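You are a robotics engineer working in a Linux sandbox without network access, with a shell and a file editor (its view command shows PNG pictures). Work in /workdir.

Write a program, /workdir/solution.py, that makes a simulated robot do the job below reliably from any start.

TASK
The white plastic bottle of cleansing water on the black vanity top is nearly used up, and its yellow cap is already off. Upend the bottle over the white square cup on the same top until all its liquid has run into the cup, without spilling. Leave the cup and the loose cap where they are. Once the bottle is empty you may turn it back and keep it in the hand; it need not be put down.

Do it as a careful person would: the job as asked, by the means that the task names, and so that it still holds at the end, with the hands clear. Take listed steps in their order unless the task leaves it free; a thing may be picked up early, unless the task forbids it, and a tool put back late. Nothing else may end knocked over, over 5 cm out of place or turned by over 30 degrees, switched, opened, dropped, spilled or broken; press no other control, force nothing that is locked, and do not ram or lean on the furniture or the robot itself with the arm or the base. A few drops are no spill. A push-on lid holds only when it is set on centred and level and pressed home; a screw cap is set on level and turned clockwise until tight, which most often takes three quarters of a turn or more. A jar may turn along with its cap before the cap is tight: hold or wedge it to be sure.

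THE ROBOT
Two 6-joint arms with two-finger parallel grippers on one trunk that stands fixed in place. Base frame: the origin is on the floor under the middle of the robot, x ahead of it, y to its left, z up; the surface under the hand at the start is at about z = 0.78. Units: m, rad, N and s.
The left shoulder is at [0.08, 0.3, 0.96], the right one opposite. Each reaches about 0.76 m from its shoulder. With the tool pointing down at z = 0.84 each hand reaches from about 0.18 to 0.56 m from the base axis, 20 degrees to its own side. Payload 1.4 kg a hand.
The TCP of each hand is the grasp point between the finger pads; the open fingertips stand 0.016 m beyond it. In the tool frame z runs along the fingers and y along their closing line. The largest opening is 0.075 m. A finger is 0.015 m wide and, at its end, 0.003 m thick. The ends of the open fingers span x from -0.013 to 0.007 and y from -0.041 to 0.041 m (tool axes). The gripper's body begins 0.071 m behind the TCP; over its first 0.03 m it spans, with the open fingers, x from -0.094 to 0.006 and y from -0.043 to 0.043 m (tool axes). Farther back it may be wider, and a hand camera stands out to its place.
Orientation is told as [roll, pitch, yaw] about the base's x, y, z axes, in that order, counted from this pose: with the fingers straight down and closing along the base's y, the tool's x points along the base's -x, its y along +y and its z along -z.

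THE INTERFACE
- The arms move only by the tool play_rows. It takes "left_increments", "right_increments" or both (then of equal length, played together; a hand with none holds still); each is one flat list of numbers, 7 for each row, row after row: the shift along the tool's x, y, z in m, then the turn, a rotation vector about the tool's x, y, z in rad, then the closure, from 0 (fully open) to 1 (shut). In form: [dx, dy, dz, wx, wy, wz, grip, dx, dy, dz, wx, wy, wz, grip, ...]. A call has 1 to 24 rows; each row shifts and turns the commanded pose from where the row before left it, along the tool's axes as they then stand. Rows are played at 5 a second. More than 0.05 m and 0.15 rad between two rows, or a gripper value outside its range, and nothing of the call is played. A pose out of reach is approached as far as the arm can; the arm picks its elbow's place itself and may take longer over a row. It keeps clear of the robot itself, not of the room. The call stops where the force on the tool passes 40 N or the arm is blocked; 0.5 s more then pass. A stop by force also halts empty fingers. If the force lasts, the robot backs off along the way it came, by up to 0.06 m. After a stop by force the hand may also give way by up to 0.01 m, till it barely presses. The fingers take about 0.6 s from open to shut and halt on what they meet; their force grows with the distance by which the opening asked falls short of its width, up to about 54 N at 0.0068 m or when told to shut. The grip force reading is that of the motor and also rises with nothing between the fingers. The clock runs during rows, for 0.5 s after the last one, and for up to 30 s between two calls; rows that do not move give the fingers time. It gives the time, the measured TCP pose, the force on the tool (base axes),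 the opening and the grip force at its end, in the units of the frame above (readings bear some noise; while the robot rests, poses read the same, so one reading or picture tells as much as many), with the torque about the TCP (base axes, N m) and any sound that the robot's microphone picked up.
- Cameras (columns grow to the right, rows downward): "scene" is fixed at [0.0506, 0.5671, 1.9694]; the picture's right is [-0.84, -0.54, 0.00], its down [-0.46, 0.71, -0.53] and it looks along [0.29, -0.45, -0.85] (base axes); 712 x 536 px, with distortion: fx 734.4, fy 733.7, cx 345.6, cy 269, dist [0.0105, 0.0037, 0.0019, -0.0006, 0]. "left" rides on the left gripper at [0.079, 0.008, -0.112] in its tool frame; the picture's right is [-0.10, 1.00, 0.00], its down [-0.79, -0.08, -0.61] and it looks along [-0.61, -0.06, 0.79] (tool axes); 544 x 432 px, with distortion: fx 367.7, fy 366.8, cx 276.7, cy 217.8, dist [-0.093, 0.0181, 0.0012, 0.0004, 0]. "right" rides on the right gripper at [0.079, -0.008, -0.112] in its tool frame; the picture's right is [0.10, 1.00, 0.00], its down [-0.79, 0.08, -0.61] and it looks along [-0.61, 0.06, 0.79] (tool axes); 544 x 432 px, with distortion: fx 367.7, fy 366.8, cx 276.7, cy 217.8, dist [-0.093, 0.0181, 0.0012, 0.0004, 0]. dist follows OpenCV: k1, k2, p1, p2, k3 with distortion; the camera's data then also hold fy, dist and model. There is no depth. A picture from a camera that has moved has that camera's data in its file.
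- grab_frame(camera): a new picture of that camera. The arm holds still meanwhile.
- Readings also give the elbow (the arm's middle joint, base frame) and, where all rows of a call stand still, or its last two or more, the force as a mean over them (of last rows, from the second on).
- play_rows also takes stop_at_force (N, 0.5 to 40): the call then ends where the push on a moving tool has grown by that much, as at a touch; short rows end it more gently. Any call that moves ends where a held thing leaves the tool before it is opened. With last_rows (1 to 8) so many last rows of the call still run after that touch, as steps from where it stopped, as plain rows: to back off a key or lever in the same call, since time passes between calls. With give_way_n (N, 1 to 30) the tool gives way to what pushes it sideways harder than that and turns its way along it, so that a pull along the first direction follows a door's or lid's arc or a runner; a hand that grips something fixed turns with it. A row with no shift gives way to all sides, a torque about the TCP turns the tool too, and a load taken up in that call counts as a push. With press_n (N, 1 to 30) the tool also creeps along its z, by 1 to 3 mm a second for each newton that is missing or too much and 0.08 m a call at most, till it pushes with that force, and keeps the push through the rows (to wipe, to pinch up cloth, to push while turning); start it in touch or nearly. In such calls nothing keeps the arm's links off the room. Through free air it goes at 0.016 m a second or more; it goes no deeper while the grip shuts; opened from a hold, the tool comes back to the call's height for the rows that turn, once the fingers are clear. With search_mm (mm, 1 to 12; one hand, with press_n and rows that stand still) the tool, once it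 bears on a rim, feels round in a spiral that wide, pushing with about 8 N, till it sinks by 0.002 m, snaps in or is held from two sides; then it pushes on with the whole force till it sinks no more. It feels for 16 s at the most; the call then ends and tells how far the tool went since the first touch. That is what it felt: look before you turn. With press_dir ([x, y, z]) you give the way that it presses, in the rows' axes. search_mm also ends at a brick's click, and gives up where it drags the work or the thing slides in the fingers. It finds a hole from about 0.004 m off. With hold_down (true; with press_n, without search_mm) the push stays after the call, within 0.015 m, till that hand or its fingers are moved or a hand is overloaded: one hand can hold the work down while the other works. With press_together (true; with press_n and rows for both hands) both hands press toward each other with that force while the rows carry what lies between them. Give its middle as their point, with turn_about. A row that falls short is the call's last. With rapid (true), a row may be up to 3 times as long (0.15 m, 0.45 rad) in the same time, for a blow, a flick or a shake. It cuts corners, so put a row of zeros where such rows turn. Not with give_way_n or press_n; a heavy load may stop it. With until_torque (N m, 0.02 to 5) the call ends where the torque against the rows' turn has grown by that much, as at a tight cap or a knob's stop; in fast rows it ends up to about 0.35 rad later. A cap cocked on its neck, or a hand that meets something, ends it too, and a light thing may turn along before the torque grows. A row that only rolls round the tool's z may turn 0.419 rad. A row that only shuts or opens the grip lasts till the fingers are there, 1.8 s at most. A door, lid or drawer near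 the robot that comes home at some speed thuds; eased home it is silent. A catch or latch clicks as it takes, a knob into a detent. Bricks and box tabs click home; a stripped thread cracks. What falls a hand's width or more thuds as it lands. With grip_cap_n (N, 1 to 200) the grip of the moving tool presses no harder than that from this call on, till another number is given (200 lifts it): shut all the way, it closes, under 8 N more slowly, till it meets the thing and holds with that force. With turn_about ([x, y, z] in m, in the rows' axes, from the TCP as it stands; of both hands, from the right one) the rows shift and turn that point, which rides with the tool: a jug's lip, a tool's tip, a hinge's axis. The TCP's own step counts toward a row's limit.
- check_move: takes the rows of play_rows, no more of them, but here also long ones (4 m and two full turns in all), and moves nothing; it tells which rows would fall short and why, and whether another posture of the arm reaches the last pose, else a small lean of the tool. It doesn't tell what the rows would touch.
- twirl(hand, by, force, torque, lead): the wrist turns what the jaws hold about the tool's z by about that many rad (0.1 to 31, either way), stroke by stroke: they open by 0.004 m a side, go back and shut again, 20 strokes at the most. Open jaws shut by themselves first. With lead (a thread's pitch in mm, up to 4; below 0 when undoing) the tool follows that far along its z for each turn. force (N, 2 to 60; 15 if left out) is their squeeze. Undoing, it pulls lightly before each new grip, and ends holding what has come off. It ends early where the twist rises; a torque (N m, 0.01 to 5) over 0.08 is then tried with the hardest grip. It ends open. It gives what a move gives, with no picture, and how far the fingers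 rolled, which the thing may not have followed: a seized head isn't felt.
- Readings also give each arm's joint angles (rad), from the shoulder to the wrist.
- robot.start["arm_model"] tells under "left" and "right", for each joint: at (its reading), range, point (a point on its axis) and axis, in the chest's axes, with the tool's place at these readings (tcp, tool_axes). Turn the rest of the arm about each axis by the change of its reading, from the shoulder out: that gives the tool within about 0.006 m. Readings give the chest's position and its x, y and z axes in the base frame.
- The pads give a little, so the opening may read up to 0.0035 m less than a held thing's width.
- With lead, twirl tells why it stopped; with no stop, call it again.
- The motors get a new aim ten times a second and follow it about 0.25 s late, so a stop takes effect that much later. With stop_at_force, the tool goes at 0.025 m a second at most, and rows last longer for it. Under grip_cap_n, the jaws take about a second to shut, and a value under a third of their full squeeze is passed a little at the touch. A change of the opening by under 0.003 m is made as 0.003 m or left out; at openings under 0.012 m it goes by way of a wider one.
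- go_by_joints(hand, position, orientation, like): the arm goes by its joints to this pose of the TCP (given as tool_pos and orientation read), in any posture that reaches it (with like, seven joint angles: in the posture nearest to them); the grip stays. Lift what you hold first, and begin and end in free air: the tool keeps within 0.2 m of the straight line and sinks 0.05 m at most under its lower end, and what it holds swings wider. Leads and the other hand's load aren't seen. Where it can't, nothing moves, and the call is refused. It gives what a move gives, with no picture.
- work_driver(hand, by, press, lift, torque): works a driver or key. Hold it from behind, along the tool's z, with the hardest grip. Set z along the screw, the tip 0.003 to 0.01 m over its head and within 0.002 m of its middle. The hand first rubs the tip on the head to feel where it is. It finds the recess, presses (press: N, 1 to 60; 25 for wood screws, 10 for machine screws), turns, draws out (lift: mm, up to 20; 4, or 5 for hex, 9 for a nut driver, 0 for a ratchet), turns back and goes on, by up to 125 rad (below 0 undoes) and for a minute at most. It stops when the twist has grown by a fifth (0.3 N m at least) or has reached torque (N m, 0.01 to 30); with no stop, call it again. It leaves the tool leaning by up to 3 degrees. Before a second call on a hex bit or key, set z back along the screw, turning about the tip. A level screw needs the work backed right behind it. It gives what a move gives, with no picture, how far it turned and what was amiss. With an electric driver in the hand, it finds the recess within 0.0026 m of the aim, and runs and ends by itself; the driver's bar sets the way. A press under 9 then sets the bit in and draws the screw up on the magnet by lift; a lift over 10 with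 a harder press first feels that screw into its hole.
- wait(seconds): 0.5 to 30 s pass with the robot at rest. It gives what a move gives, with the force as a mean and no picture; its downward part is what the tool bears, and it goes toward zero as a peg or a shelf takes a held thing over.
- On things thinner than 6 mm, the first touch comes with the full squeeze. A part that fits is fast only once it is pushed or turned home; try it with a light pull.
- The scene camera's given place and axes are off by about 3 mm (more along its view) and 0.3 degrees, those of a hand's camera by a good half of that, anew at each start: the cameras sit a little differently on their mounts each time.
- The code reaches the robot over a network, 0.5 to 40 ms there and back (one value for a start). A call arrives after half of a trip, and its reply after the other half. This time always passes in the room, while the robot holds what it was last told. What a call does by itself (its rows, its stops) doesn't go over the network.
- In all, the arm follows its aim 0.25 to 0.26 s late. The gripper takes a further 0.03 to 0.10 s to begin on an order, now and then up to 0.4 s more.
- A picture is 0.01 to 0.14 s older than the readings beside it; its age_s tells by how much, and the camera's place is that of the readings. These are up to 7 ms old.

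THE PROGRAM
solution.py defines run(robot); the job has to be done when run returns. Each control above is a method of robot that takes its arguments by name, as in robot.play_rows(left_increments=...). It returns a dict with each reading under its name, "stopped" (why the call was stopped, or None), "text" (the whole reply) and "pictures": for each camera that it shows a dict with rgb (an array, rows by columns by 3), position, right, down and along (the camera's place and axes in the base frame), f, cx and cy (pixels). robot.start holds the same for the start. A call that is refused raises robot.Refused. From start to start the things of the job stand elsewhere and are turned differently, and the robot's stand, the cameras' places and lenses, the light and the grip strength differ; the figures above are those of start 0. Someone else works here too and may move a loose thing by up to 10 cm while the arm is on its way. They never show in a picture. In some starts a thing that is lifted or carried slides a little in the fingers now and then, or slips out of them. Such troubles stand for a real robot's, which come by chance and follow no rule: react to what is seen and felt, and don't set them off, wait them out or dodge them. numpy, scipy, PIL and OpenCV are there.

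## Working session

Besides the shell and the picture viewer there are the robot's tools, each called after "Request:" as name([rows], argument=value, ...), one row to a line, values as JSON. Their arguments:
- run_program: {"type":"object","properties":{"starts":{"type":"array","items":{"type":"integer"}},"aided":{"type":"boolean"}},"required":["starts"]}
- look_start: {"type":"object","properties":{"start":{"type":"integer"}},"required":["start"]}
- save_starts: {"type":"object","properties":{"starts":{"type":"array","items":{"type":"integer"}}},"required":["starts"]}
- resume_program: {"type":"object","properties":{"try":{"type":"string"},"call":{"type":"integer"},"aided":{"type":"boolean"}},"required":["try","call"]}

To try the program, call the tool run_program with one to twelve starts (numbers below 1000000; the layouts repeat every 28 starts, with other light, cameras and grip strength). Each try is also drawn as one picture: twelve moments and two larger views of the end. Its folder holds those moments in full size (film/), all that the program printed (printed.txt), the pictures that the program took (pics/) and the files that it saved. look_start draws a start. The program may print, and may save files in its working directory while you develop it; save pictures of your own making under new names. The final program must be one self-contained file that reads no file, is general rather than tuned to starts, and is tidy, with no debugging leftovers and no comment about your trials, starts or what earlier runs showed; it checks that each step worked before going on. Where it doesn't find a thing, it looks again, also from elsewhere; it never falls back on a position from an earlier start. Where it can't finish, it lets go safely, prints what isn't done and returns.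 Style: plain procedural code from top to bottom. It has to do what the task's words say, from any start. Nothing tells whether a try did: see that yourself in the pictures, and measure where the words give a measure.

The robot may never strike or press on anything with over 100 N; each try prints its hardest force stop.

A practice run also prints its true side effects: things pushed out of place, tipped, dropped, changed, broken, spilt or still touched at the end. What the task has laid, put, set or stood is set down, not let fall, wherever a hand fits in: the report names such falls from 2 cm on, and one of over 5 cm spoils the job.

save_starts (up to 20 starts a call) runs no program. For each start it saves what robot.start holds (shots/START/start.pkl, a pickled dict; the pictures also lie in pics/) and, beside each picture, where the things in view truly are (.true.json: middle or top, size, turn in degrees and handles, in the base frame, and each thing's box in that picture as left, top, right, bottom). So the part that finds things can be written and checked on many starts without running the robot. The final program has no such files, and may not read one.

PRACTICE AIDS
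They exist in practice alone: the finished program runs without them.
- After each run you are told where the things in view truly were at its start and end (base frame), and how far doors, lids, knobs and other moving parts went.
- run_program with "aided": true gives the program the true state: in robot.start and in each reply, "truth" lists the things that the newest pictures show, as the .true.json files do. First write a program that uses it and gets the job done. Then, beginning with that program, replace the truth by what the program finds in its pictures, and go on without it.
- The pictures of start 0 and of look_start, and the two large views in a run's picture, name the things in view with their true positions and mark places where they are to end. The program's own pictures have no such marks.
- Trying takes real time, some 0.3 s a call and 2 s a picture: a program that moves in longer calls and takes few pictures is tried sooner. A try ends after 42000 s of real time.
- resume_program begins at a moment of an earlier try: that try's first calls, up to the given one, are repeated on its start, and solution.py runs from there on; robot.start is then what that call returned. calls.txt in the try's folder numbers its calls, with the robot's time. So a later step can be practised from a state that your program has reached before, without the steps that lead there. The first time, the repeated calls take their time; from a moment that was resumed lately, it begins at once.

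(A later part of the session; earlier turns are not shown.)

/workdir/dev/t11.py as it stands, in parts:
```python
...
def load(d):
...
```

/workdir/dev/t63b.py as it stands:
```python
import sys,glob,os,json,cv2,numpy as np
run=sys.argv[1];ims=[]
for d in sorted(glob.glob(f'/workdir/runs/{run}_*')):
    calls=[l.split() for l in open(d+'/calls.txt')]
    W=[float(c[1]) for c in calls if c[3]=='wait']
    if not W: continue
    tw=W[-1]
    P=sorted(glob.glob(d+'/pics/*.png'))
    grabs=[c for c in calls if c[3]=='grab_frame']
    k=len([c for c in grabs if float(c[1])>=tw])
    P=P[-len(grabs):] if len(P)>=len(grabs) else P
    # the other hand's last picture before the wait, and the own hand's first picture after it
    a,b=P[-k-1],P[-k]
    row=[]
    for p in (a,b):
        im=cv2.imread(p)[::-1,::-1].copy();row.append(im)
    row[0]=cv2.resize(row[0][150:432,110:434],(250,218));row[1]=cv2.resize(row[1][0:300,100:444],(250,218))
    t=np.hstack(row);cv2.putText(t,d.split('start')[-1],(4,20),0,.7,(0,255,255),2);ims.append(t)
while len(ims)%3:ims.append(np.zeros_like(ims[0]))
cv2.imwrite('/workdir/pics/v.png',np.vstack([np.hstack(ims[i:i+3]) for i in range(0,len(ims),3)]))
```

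Request:
run_program(starts=[143,144,145,146,147,148,149,150,151,152,153,154])

```text
start 143: the program ran to its end; ended at 256 s after 145 calls; force stops 0; side effects: none; picture: runs/043_start143/film.png
truly, at the start (base frame, m): micellar water bottle middle [0.498, -0.092, 0.846], turned 104.0 degrees; square cup middle [0.631, 0.081, 0.826], turned -67.0 degrees; blush palette lid middle [0.504, -0.225, 0.662], turned to -0.0 degrees (shut 0.0, open 130.0); contour palette lid middle [0.513, -0.375, 0.662], turned to -0.0 degrees (shut 0.0, open 130.0); wide vanity drawer middle [0.572, -0.307, 0.682], slid to 0.024 (shut 0.0, open 0.281); glass plate middle [0.657, -0.459, 0.782], turned -88.0 degrees; top vanity drawer middle [0.592, 0.032, 0.653], slid to 0.0 (shut 0.0, open 0.281); lid middle [0.74, -0.04, 0.789], turned -90.0 degrees
truly, at the end (base frame, m): micellar water bottle middle [0.493, -0.093, 0.847], turned 92.0 degrees; square cup middle [0.631, 0.081, 0.826], turned -67.0 degrees
truly, parts that move: blush palette lid turns from 0 (shut) to 130 (open) degrees: -0 at the start, -0 to -0 on the way, -0 at the end; contour palette lid turns from 0 (shut) to 130 (open) degrees: -0 at the start, -0 to -0 on the way, -0 at the end; wide vanity drawer slides from 0 (shut) to 281 (open) mm: 24 at the start, 24 to 24 on the way, 24 at the end; top vanity drawer slides from 0 (shut) to 281 (open) mm: 0 at the start, 0 to 0 on the way, 0 at the end; second vanity drawer slides from 0 (shut) to 281 (open) mm: 0 at the start, 0 to 0 on the way, 0 at the end; lash case lid turns from 0 (shut) to 100 (open) degrees: -0 at the start, -0 to -0 on the way, -0 at the end; trinket box lid turns from 0 (shut) to 95 (open) degrees: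 -0 at the start, -0 to -0 on the way, -0 at the end; palette lid turns from 0 (shut) to 130 (open) degrees: -0 at the start, -0 to -0 on the way, -0 at the end
Trouble: the bottle slipped out of the fingers
Done: the bottle was upended over the cup and has drained.

start 144: the program ran to its end; ended at 161 s after 97 calls; force stops 0; side effects: none; picture: runs/043_start144/film.png
truly, at the start (base frame, m): micellar water bottle middle [0.672, -0.031, 0.846], turned -93.0 degrees; square cup middle [0.507, 0.03, 0.826], turned 90.0 degrees; contour palette lid middle [0.513, -0.325, 0.662], turned to -0.0 degrees (shut 0.0, open 130.0); wide vanity drawer middle [0.572, -0.257, 0.682], slid to 0.024 (shut 0.0, open 0.281); blush palette lid middle [0.504, -0.175, 0.662], turned to -0.0 degrees (shut 0.0, open 130.0); glass plate middle [0.657, -0.409, 0.782], turned -88.0 degrees; top vanity drawer middle [0.592, 0.082, 0.653], slid to 0.0 (shut 0.0, open 0.281); end vanity drawer middle [0.598, -0.624, 0.682], slid to 0.0 (shut 0.0, open 0.281)
truly, at the end (base frame, m): micellar water bottle middle [0.671, -0.028, 0.847], turned -93.0 degrees; square cup middle [0.507, 0.03, 0.826], turned 90.0 degrees
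truly, parts that move: contour palette lid turns from 0 (shut) to 130 (open) degrees: -0 at the start, -0 to -0 on the way, -0 at the end; wide vanity drawer slides from 0 (shut) to 281 (open) mm: 24 at the start, 24 to 24 on the way, 24 at the end; blush palette lid turns from 0 (shut) to 130 (open) degrees: -0 at the start, -0 to -0 on the way, -0 at the end; top vanity drawer slides from 0 (shut) to 281 (open) mm: 0 at the start, 0 to 0 on the way, 0 at the end; end vanity drawer slides from 0 (shut) to 281 (open) mm: 0 at the start, 0 to 0 on the way, 0 at the end; lash case lid turns from 0 (shut) to 100 (open) degrees: -0 at the start, -0 to -0 on the way, -0 at the end; trinket box lid turns from 0 (shut) to 95 (open) degrees: -0 at the start, -0 to -0 on the way, -0 at the end
Done: the bottle was upended over the cup and has drained.

start 145: the simulator could not run this start; take another

start 146: the program ran to its end; ended at 157 s after 96 calls; force stops 0; side effects: none; picture: runs/043_start146/film.png
truly, at the start (base frame, m): micellar water bottle middle [0.653, -0.097, 0.846], turned -179.0 degrees; square cup middle [0.435, -0.031, 0.826], turned -89.0 degrees; wide vanity drawer middle [0.522, -0.307, 0.682], slid to 0.024 (shut 0.0, open 0.281); blush palette lid middle [0.454, -0.225, 0.662], turned to -0.0 degrees (shut 0.0, open 130.0); contour palette lid middle [0.463, -0.375, 0.662], turned to -0.0 degrees (shut 0.0, open 130.0); glass plate middle [0.607, -0.459, 0.782], turned -88.0 degrees; top vanity drawer middle [0.542, 0.032, 0.653], slid to 0.0 (shut 0.0, open 0.281); lid middle [0.69, -0.04, 0.789], turned -90.0 degrees; foundation cap middle [0.792, 0.158, 0.911], turned -90.0 degrees; foundation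 bottle middle [0.792, 0.158, 0.862], turned -90.0 degrees; wedge perfume bottle middle [0.817, -0.232, 0.822], turned -90.0 degrees; cuticle oil cap middle [0.816, -0.191, 0.864], turned -90.0 degrees; cuticle oil bottle middle [0.816, -0.191, 0.834], turned -90.0 degrees; water jug middle [0.51, 0.71, 0.83], turned -70.0 degrees; serum cap middle [0.79, -0.089, 0.906], turned -90.0 degrees; serum bottle middle [0.79, -0.089, 0.857], turned -90.0 degrees
truly, at the end (base frame, m): micellar water bottle middle [0.651, -0.095, 0.847], turned -176.0 degrees; square cup middle [0.435, -0.031, 0.826], turned -89.0 degrees
truly, parts that move: wide vanity drawer slides from 0 (shut) to 281 (open) mm: 24 at the start, 24 to 24 on the way, 24 at the end; blush palette lid turns from 0 (shut) to 130 (open) degrees: -0 at the start, -0 to -0 on the way, -0 at the end; contour palette lid turns from 0 (shut) to 130 (open) degrees: -0 at the start, -0 to -0 on the way, -0 at the end; top vanity drawer slides from 0 (shut) to 281 (open) mm: 0 at the start, 0 to 0 on the way, 0 at the end; mirror colour key slides from 0 (shut) to 2 (open) mm: -0 at the start, -0 to -0 on the way, -0 at the end; mirror power key slides from 0 (shut) to 2 (open) mm: -0 at the start, -0 to -0 on the way, -0 at the end; trinket box lid turns from 0 (shut) to 95 (open) degrees: -0 at the start, -0 to -0 on the way, -0 at the end; lash case lid turns from 0 (shut) to 100 (open) degrees: -0 at the start, -0 to -0 on the way, -0 at the end
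Done: the bottle was upended over the cup and has drained.

start 147: the program ran to its end; ended at 269 s after 152 calls; force stops 0; side effects: none; picture: runs/043_start147/film.png
truly, at the start (base frame, m): micellar water bottle middle [0.505, -0.025, 0.846], turned 9.0 degrees; square cup middle [0.654, 0.077, 0.826], turned 132.0 degrees; wide vanity drawer middle [0.522, -0.307, 0.682], slid to 0.024 (shut 0.0, open 0.281); blush palette lid middle [0.454, -0.225, 0.662], turned to -0.0 degrees (shut 0.0, open 130.0); contour palette lid middle [0.463, -0.375, 0.662], turned to -0.0 degrees (shut 0.0, open 130.0); glass plate middle [0.607, -0.459, 0.782], turned -88.0 degrees; top vanity drawer middle [0.542, 0.032, 0.653], slid to 0.0 (shut 0.0, open 0.281); lid middle [0.69, -0.04, 0.789], turned -90.0 degrees; foundation bottle middle [0.792, 0.158, 0.862], turned -90.0 degrees; water jug middle [0.51, 0.71, 0.83], turned -70.0 degrees; end vanity drawer middle [0.548, -0.674, 0.682], slid to 0.0 (shut 0.0, open 0.281)
truly, at the end (base frame, m): micellar water bottle middle [0.506, -0.032, 0.847], turned 8.0 degrees; square cup middle [0.654, 0.077, 0.826], turned 132.0 degrees
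truly, parts that move: wide vanity drawer slides from 0 (shut) to 281 (open) mm: 24 at the start, 24 to 24 on the way, 24 at the end; blush palette lid turns from 0 (shut) to 130 (open) degrees: -0 at the start, -0 to -0 on the way, -0 at the end; contour palette lid turns from 0 (shut) to 130 (open) degrees: -0 at the start, -0 to -0 on the way, -0 at the end; top vanity drawer slides from 0 (shut) to 281 (open) mm: 0 at the start, 0 to 0 on the way, 0 at the end; end vanity drawer slides from 0 (shut) to 281 (open) mm: 0 at the start, 0 to 0 on the way, 0 at the end; mirror colour key slides from 0 (shut) to 2 (open) mm: -0 at the start, -0 to -0 on the way, -0 at the end; mirror power key slides from 0 (shut) to 2 (open) mm: -0 at the start, -0 to -0 on the way, -0 at the end; trinket box lid turns from 0 (shut) to 95 (open) degrees: -0 at the start, -0 to -0 on the way, -0 at the end
Trouble: the bottle has slid to the edge of the pads
Done: the bottle was upended over the cup and has drained.

start 148: the program ran to its end; ended at 162 s after 98 calls; force stops 0; side effects: none; picture: runs/043_start148/film.png
truly, at the start (base frame, m): micellar water bottle middle [0.521, 0.022, 0.846], turned 56.0 degrees; square cup middle [0.607, 0.145, 0.826], turned -158.0 degrees; contour palette lid middle [0.513, -0.325, 0.662], turned to -0.0 degrees (shut 0.0, open 130.0); wide vanity drawer middle [0.572, -0.257, 0.682], slid to 0.024 (shut 0.0, open 0.281); blush palette lid middle [0.504, -0.175, 0.662], turned to -0.0 degrees (shut 0.0, open 130.0); glass plate middle [0.657, -0.409, 0.782], turned -88.0 degrees; top vanity drawer middle [0.592, 0.082, 0.653], slid to 0.0 (shut 0.0, open 0.281); end vanity drawer middle [0.598, -0.624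, 0.682], slid to 0.0 (shut 0.0, open 0.281)
truly, at the end (base frame, m): micellar water bottle middle [0.525, 0.034, 0.846], turned 50.0 degrees; square cup middle [0.607, 0.145, 0.826], turned -158.0 degrees
truly, parts that move: contour palette lid turns from 0 (shut) to 130 (open) degrees: -0 at the start, -0 to -0 on the way, -0 at the end; wide vanity drawer slides from 0 (shut) to 281 (open) mm: 24 at the start, 24 to 24 on the way, 24 at the end; blush palette lid turns from 0 (shut) to 130 (open) degrees: -0 at the start, -0 to -0 on the way, -0 at the end; top vanity drawer slides from 0 (shut) to 281 (open) mm: 0 at the start, 0 to 0 on the way, 0 at the end; end vanity drawer slides from 0 (shut) to 281 (open) mm: 0 at the start, 0 to 0 on the way, 0 at the end; second vanity drawer slides from 0 (shut) to 281 (open) mm: 0 at the start, 0 to 0 on the way, 0 at the end; palette lid turns from 0 (shut) to 130 (open) degrees: -0 at the start, -0 to -0 on the way, -0 at the end
Done: the bottle was upended over the cup and has drained.

start 149: the program ran to its end; ended at 163 s after 97 calls; force stops 0; side effects: none; picture: runs/043_start149/film.png
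truly, at the start (base frame, m): micellar water bottle middle [0.546, -0.082, 0.846], turned 179.0 degrees; square cup middle [0.628, 0.134, 0.826], turned -156.0 degrees; blush palette lid middle [0.504, -0.225, 0.662], turned to -0.0 degrees (shut 0.0, open 130.0); contour palette lid middle [0.513, -0.375, 0.662], turned to -0.0 degrees (shut 0.0, open 130.0); wide vanity drawer middle [0.572, -0.307, 0.682], slid to 0.024 (shut 0.0, open 0.281); glass plate middle [0.657, -0.459, 0.782], turned -88.0 degrees; top vanity drawer middle [0.592, 0.032, 0.653], slid to 0.0 (shut 0.0, open 0.281); lid middle [0.74, -0.04, 0.789], turned -90.0 degrees
truly, at the end (base frame, m): micellar water bottle middle [0.546, -0.081, 0.846], turned -180.0 degrees; square cup middle [0.628, 0.134, 0.826], turned -156.0 degrees
truly, parts that move: blush palette lid turns from 0 (shut) to 130 (open) degrees: -0 at the start, -0 to -0 on the way, -0 at the end; contour palette lid turns from 0 (shut) to 130 (open) degrees: -0 at the start, -0 to -0 on the way, -0 at the end; wide vanity drawer slides from 0 (shut) to 281 (open) mm: 24 at the start, 24 to 24 on the way, 24 at the end; top vanity drawer slides from 0 (shut) to 281 (open) mm: 0 at the start, 0 to 0 on the way, 0 at the end; palette lid turns from 0 (shut) to 130 (open) degrees: -0 at the start, -0 to -0 on the way, -0 at the end; lash case lid turns from 0 (shut) to 100 (open) degrees: -0 at the start, -0 to -0 on the way, -0 at the end; trinket box lid turns from 0 (shut) to 95 (open) degrees: -0 at the start, -0 to -0 on the way, -0 at the end
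Done: the bottle was upended over the cup and has drained.

start 150: the program ran to its end; ended at 185 s after 103 calls; force stops 0; side effects: none; picture: runs/043_start150/film.png
truly, at the start (base frame, m): micellar water bottle middle [0.623, -0.063, 0.846], turned -27.0 degrees; square cup middle [0.621, 0.056, 0.826], turned -135.0 degrees; contour palette lid middle [0.613, -0.325, 0.662], turned to -0.0 degrees (shut 0.0, open 130.0); blush palette lid middle [0.604, -0.175, 0.662], turned to -0.0 degrees (shut 0.0, open 130.0); wide vanity drawer middle [0.672, -0.257, 0.682], slid to 0.024 (shut 0.0, open 0.281); glass plate middle [0.757, -0.409, 0.782], turned -88.0 degrees; top vanity drawer middle [0.692, 0.082, 0.653], slid to 0.0 (shut 0.0, open 0.281)
truly, at the end (base frame, m): micellar water bottle middle [0.625, -0.06, 0.846], turned -27.0 degrees; square cup middle [0.621, 0.056, 0.826], turned -135.0 degrees
truly, parts that move: contour palette lid turns from 0 (shut) to 130 (open) degrees: -0 at the start, -0 to -0 on the way, -0 at the end; blush palette lid turns from 0 (shut) to 130 (open) degrees: -0 at the start, -0 to -0 on the way, -0 at the end; wide vanity drawer slides from 0 (shut) to 281 (open) mm: 24 at the start, 24 to 24 on the way, 24 at the end; top vanity drawer slides from 0 (shut) to 281 (open) mm: 0 at the start, 0 to 0 on the way, 0 at the end; lash case lid turns from 0 (shut) to 100 (open) degrees: -0 at the start, -0 to -0 on the way, -0 at the end; smoky palette lid turns from 0 (shut) to 130 (open) degrees: -0 at the start, -0 to -0 on the way, -0 at the end; trinket box lid turns from 0 (shut) to 95 (open) degrees: -0 at the start, -0 to -0 on the way, -0 at the end; palette lid turns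 from 0 (shut) to 130 (open) degrees: -0 at the start, -0 to -0 on the way, -0 at the end
Done: the bottle was upended over the cup and has drained.

start 151: the program ran to its end; ended at 164 s after 97 calls; force stops 0; side effects: none; picture: runs/043_start151/film.png
truly, at the start (base frame, m): micellar water bottle middle [0.454, -0.076, 0.846], turned -96.0 degrees; square cup middle [0.611, -0.042, 0.826], turned -27.0 degrees; blush palette lid middle [0.454, -0.275, 0.662], turned to -0.0 degrees (shut 0.0, open 130.0); wide vanity drawer middle [0.522, -0.357, 0.682], slid to 0.024 (shut 0.0, open 0.281); contour palette lid middle [0.463, -0.425, 0.662], turned to -0.0 degrees (shut 0.0, open 130.0); glass plate middle [0.607, -0.509, 0.782], turned -88.0 degrees; lid middle [0.69, -0.09, 0.789], turned -90.0 degrees; top vanity drawer middle [0.542, -0.018, 0.653], slid to 0.0 (shut 0.0, open 0.281); serum cap middle [0.79, -0.139, 0.906], turned -90.0 degrees; wedge perfume bottle middle [0.817, -0.282, 0.822], turned -90.0 degrees; serum bottle middle [0.79, -0.139, 0.857], turned -90.0 degrees; foundation bottle middle [0.792, 0.108, 0.862], turned -90.0 degrees; mirror colour key middle [0.797, -0.47, 0.789], slid to -0.0 (shut 0.0, open 0.002); night cream cap middle [0.794, -0.089, 0.891], turned -90.0 degrees
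truly, at the end (base frame, m): micellar water bottle middle [0.453, -0.074, 0.846], turned -104.0 degrees; square cup middle [0.611, -0.042, 0.826], turned -27.0 degrees
truly, parts that move: blush palette lid turns from 0 (shut) to 130 (open) degrees: -0 at the start, -0 to -0 on the way, -0 at the end; wide vanity drawer slides from 0 (shut) to 281 (open) mm: 24 at the start, 24 to 24 on the way, 24 at the end; contour palette lid turns from 0 (shut) to 130 (open) degrees: -0 at the start, -0 to -0 on the way, -0 at the end; top vanity drawer slides from 0 (shut) to 281 (open) mm: 0 at the start, 0 to 0 on the way, 0 at the end; mirror colour key slides from 0 (shut) to 2 (open) mm: -0 at the start, -0 to -0 on the way, -0 at the end; lash case lid turns from 0 (shut) to 100 (open) degrees: -0 at the start, -0 to -0 on the way, -0 at the end; trinket box lid turns from 0 (shut) to 95 (open) degrees: -0 at the start, -0 to -0 on the way, -0 at the end; palette lid turns from 0 (shut) to 130 (open) degrees: -0 at the start, -0 to -0 on the way, -0 at the end
Done: the bottle was upended over the cup and has drained.

start 152: the program ran to its end; ended at 183 s after 118 calls; force stops 0; side effects: none; picture: runs/043_start152/film.png
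truly, at the start (base frame, m): micellar water bottle middle [0.506, -0.037, 0.846], turned 147.0 degrees; square cup middle [0.607, -0.052, 0.826], turned -157.0 degrees; wide vanity drawer middle [0.522, -0.307, 0.682], slid to 0.024 (shut 0.0, open 0.281); blush palette lid middle [0.454, -0.225, 0.662], turned to -0.0 degrees (shut 0.0, open 130.0); contour palette lid middle [0.463, -0.375, 0.662], turned to -0.0 degrees (shut 0.0, open 130.0); glass plate middle [0.607, -0.459, 0.782], turned -88.0 degrees; top vanity drawer middle [0.542, 0.032, 0.653], slid to 0.0 (shut 0.0, open 0.281); lid middle [0.69, -0.04, 0.789], turned -90.0 degrees; foundation cap middle [0.792, 0.158, 0.911], turned -90.0 degrees; foundation bottle middle [0.792, 0.158, 0.862], turned -90.0 degrees; mirror colour key middle [0.797, -0.42, 0.789], slid to -0.0 (shut 0.0, open 0.002); wedge perfume bottle middle [0.817, -0.232, 0.822], turned -90.0 degrees; cuticle oil cap middle [0.816, -0.191, 0.864], turned -90.0 degrees; cuticle oil bottle middle [0.816, -0.191, 0.834], turned -90.0 degrees; water jug middle [0.51, 0.71, 0.83], turned -70.0 degrees; concealer tube cap middle [0.796, 0.106, 0.913], turned -90.0 degrees
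truly, at the end (base frame, m): micellar water bottle middle [0.507, -0.036, 0.847], turned 138.0 degrees; square cup middle [0.607, -0.052, 0.826], turned -157.0 degrees
truly, parts that move: wide vanity drawer slides from 0 (shut) to 281 (open) mm: 24 at the start, 24 to 24 on the way, 24 at the end; blush palette lid turns from 0 (shut) to 130 (open) degrees: -0 at the start, -0 to -0 on the way, -0 at the end; contour palette lid turns from 0 (shut) to 130 (open) degrees: -0 at the start, -0 to -0 on the way, -0 at the end; top vanity drawer slides from 0 (shut) to 281 (open) mm: 0 at the start, 0 to 0 on the way, 0 at the end; mirror colour key slides from 0 (shut) to 2 (open) mm: -0 at the start, -0 to -0 on the way, -0 at the end; mirror power key slides from 0 (shut) to 2 (open) mm: -0 at the start, -0 to -0 on the way, -0 at the end; trinket box lid turns from 0 (shut) to 95 (open) degrees: -0 at the start, -0 to -0 on the way, -0 at the end; lash case lid turns from 0 (shut) to 100 (open) degrees: -0 at the start, -0 to -0 on the way, -0 at the end
Done: the bottle was upended over the cup and has drained.

start 153: the simulator could not run this start; take another

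start 154: the program ran to its end; ended at 162 s after 99 calls; force stops 0; side effects: none; picture: runs/043_start154/film.png
truly, at the start (base frame, m): micellar water bottle middle [0.514, 0.029, 0.846], turned 32.0 degrees; square cup middle [0.581, 0.163, 0.826], turned 96.0 degrees; contour palette lid middle [0.513, -0.325, 0.662], turned to -0.0 degrees (shut 0.0, open 130.0); wide vanity drawer middle [0.572, -0.257, 0.682], slid to 0.024 (shut 0.0, open 0.281); blush palette lid middle [0.504, -0.175, 0.662], turned to -0.0 degrees (shut 0.0, open 130.0); glass plate middle [0.657, -0.409, 0.782], turned -88.0 degrees; top vanity drawer middle [0.592, 0.082, 0.653], slid to 0.0 (shut 0.0, open 0.281); end vanity drawer middle [0.598, -0.624, 0.682], slid to 0.0 (shut 0.0, open 0.281)
truly, at the end (base frame, m): micellar water bottle middle [0.513, 0.027, 0.847], turned 42.0 degrees; square cup middle [0.581, 0.163, 0.826], turned 96.0 degrees
truly, parts that move: contour palette lid turns from 0 (shut) to 130 (open) degrees: -0 at the start, -0 to -0 on the way, -0 at the end; wide vanity drawer slides from 0 (shut) to 281 (open) mm: 24 at the start, 24 to 24 on the way, 24 at the end; blush palette lid turns from 0 (shut) to 130 (open) degrees: -0 at the start, -0 to -0 on the way, -0 at the end; top vanity drawer slides from 0 (shut) to 281 (open) mm: 0 at the start, 0 to 0 on the way, 0 at the end; end vanity drawer slides from 0 (shut) to 281 (open) mm: 0 at the start, 0 to 0 on the way, 0 at the end; second vanity drawer slides from 0 (shut) to 281 (open) mm: 0 at the start, 0 to 0 on the way, 0 at the end; palette lid turns from 0 (shut) to 130 (open) degrees: -0 at the start, -0 to -0 on the way, -0 at the end
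Done: the bottle was upended over the cup and has drained.
```

```bash
cd /workdir && ls -d runs/043_*; for s in 145 153; do ls -la runs/043_start$s 2>&1 | head; tail -3 runs/043_start$s/calls.txt 2>/dev/null; done; grep -n -i "stop\|left the" runs/043_start143/calls.txt | head; sed -n 34,42p runs/043_start143/calls.txt | cut -c1-200; cat > dev/t74.py <<'E'
import sys,glob,os,json,cv2,numpy as np
run=sys.argv[1];ims=[];CUP=eval(sys.argv[2])
for d in sorted(glob.glob(f'/workdir/runs/{run}_*')):
    n=int(d.split('start')[-1]);S=sorted(glob.glob(d+'/pics/*_scene.png'))
    if n not in CUP or len(S)<3:continue
    row=[]
    first=[p for p in S if not p.split('/')[-1].startswith('000')][0]
    for p in (first,S[-1]):
        c=json.load(open(p[:-4]+'.json'));v=np.r_[CUP[n],.81]-c['position']
        x,y,z=[v@np.array(c[k]) for k in('right','down','along')];u,w=c['cx']+c['f']*x/z,c['cy']+c['f']*y/z
        r=.13*c['f']/z;im=cv2.imread(p)
        M=np.array([[125/r,0,125-u*125/r],[0,125/r,115-w*125/r]]);t=cv2.warpAffine(im,M,(250,230),flags=cv2.INTER_CUBIC)
        row.append(np.uint8(255*(t/255)**.75))
    t=np.hstack(row);cv2.putText(t,str(n),(4,20),0,.7,(0,255,255),2);ims.append(t)
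while len(ims)%3:ims.append(np.zeros_like(ims[0]))
cv2.imwrite('/workdir/pics/v2.png',np.vstack([np.hstack(ims[i:i+3]) for i in range(0,len(ims),3)]))
E
sed -i "s|    calls=\[l.split() for l in open(d+'/calls.txt')\]|    if not os.path.exists(d+'/calls.txt'): continue\n&|" dev/t63b.py; python dev/t63b.py 043; python dev/t74.py 043 "{143:(.631,.081),144:(.507,.03),146:(.435,-.031),147:(.654,.077),148:(.607,.145),149:(.628,.134),150:(.621,.056),151:(.611,-.042),152:(.607,-.052),154:(.581,.163)}"
```

```text
runs/043_start143
runs/043_start144
runs/043_start145
runs/043_start146
runs/043_start147
runs/043_start148
runs/043_start149
runs/043_start150
runs/043_start151
runs/043_start152
runs/043_start153
runs/043_start154
total 80
drwxr-xr-x   4 agent agent  4096 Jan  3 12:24 .
drwxr-xr-x 152 agent agent  4096 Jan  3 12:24 ..
drwxr-xr-x   2 agent agent  4096 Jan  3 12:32 .link
drwxr-xr-x   2 agent agent  4096 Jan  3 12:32 pics
-rw-r--r--   1 agent agent    53 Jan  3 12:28 printed.txt
-rw-r--r--   1 agent agent 60746 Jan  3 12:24 solution.py
total 80
drwxr-xr-x   4 agent agent  4096 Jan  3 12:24 .
drwxr-xr-x 152 agent agent  4096 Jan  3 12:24 ..
drwxr-xr-x   2 agent agent  4096 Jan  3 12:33 .link
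drwxr-xr-x   2 agent agent  4096 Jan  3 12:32 pics
-rw-r--r--   1 agent agent   100 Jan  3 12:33 printed.txt
-rw-r--r--   1 agent agent 60746 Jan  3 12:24 solution.py
34 54.8 s grab_frame
35 54.8 s grab_frame
36 57.9 s play_rows
37 59.8 s play_rows
38 62.6 s play_rows
39 62.6 s grab_frame
40 65.1 s play_rows
41 67.4 s play_rows
42 69.3 s play_rows
```

View /workdir/pics/v.png

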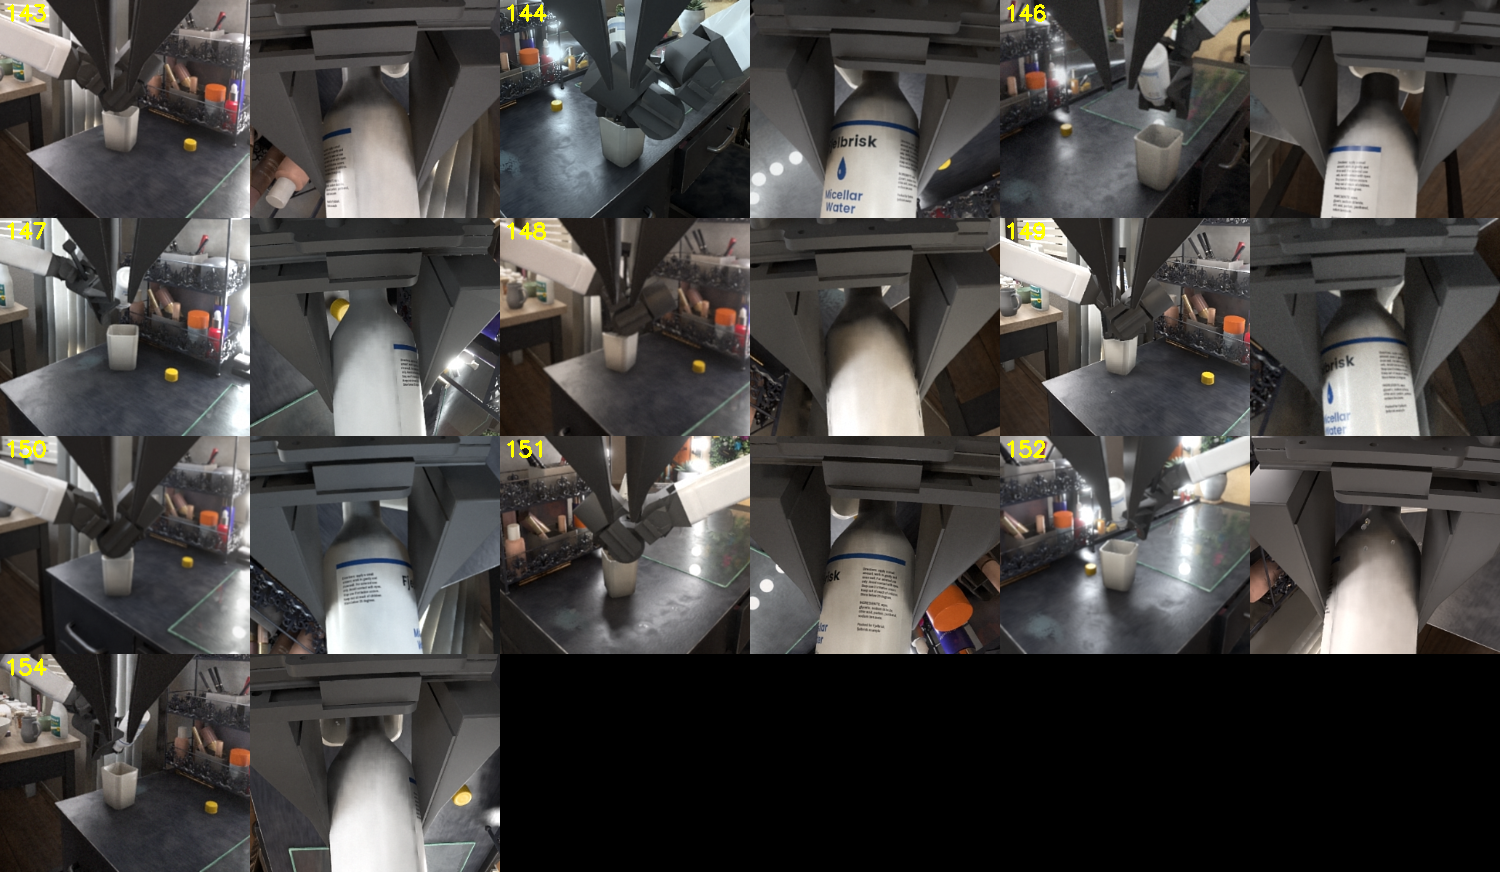

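View /workdir/pics/v2.png

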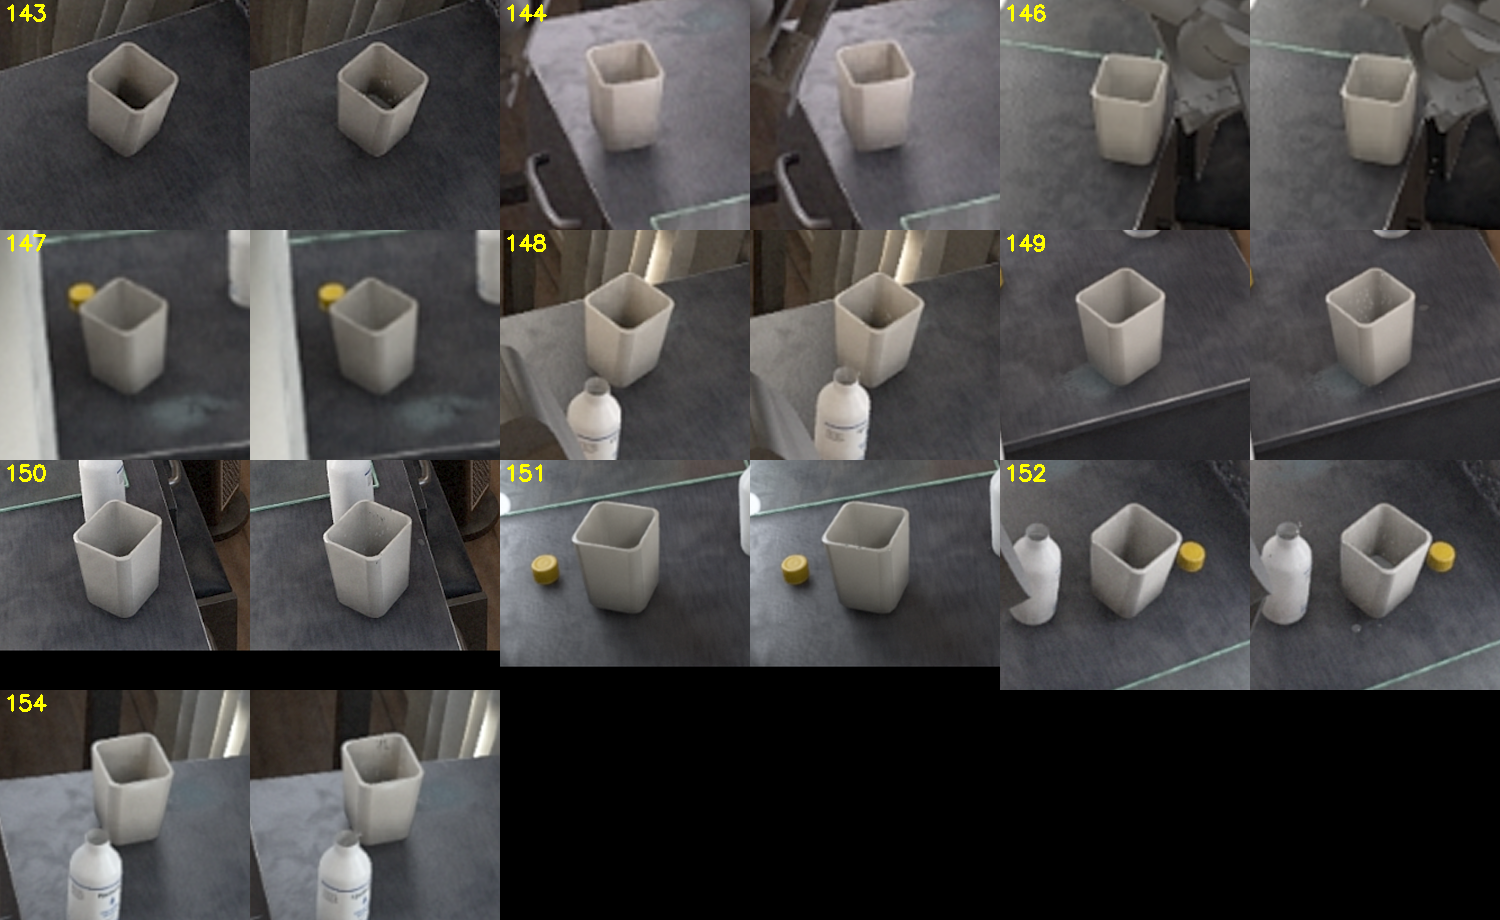

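```bash
cd /workdir && for s in 145 153; do echo "== $s"; cat runs/043_start$s/printed.txt; ls runs/043_start$s/pics/*.png | wc -l; ls -l --time-style=full-iso runs/043_start$s/pics/*.png | tail -3 | cut -c30-; done; python - <<'E'
import glob,cv2,numpy as np
rows=[]
for s in (145,153):
    P=sorted(glob.glob(f'/workdir/runs/043_start{s}/pics/*.png'));idx=np.linspace(max(0,len(P)-16),len(P)-1,10).astype(int)
    ims=[]
    for i in idx:
        im=cv2.imread(P[i]);im=im if 'scene' in P[i] else im[::-1,::-1]
        im=cv2.resize(im,(300,235),interpolation=cv2.INTER_AREA);cv2.putText(im,f"{s} {P[i].split('/')[-1][:-4]}",(4,18),0,.55,(0,255,255),2);ims.append(im)
    rows+=[np.hstack(ims[:5]),np.hstack(ims[5:])]
cv2.imwrite('/workdir/pics/v.png',np.vstack(rows))
E
```

```text
== 145
Trouble: the bottle has slid to the edge of the pads
54
18 1970-01-01 00:00:00.000000000 +0000 runs/043_start145/pics/118_right.png
15 1970-01-01 00:00:00.000000000 +0000 runs/043_start145/pics/119_left.png
21 1970-01-01 00:00:00.000000000 +0000 runs/043_start145/pics/120_scene.png
== 153
Trouble: the bottle has slid to the edge of the pads
Trouble: the bottle slipped out of the fingers
51
32 1970-01-01 00:00:00.000000000 +0000 runs/043_start153/pics/107_right.png
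96 1970-01-01 00:00:00.000000000 +0000 runs/043_start153/pics/108_scene.png
98 1970-01-01 00:00:00.000000000 +0000 runs/043_start153/pics/113_left.png
```

View /workdir/pics/v.png

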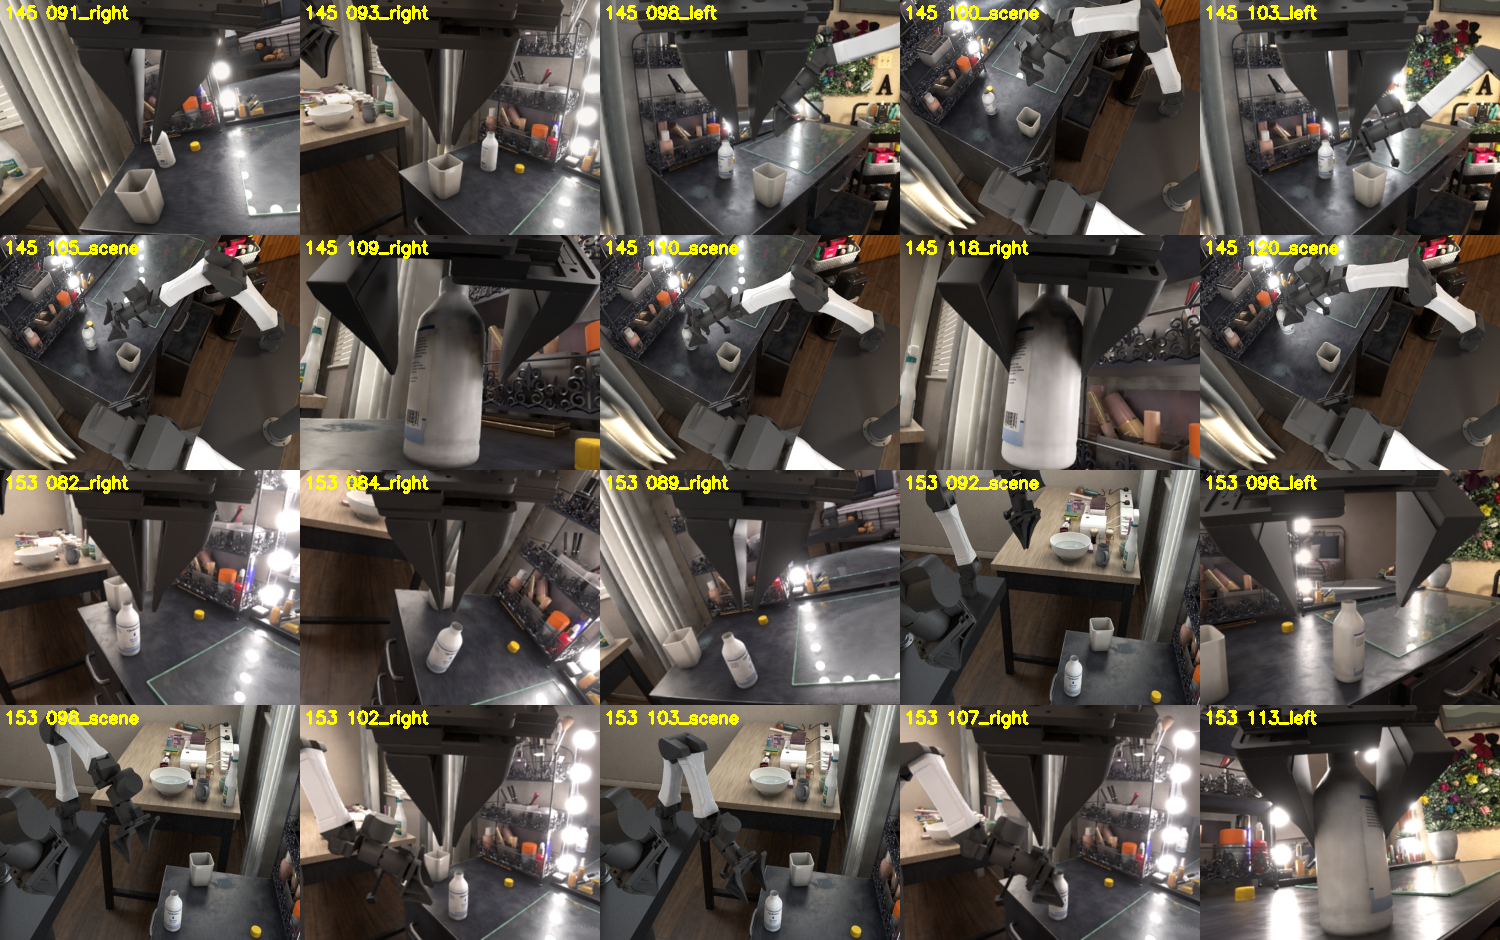

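```bash
cd /workdir && free -m | head -2; md5sum solution.py final_v3.py
```

```text
               total        used        free      shared  buff/cache   available
Mem:            3984         370        3509          13         338        3614
d9c9f80c4ac9fcac3a1ac0520a531528  solution.py
d9c9f80c4ac9fcac3a1ac0520a531528  final_v3.py
```

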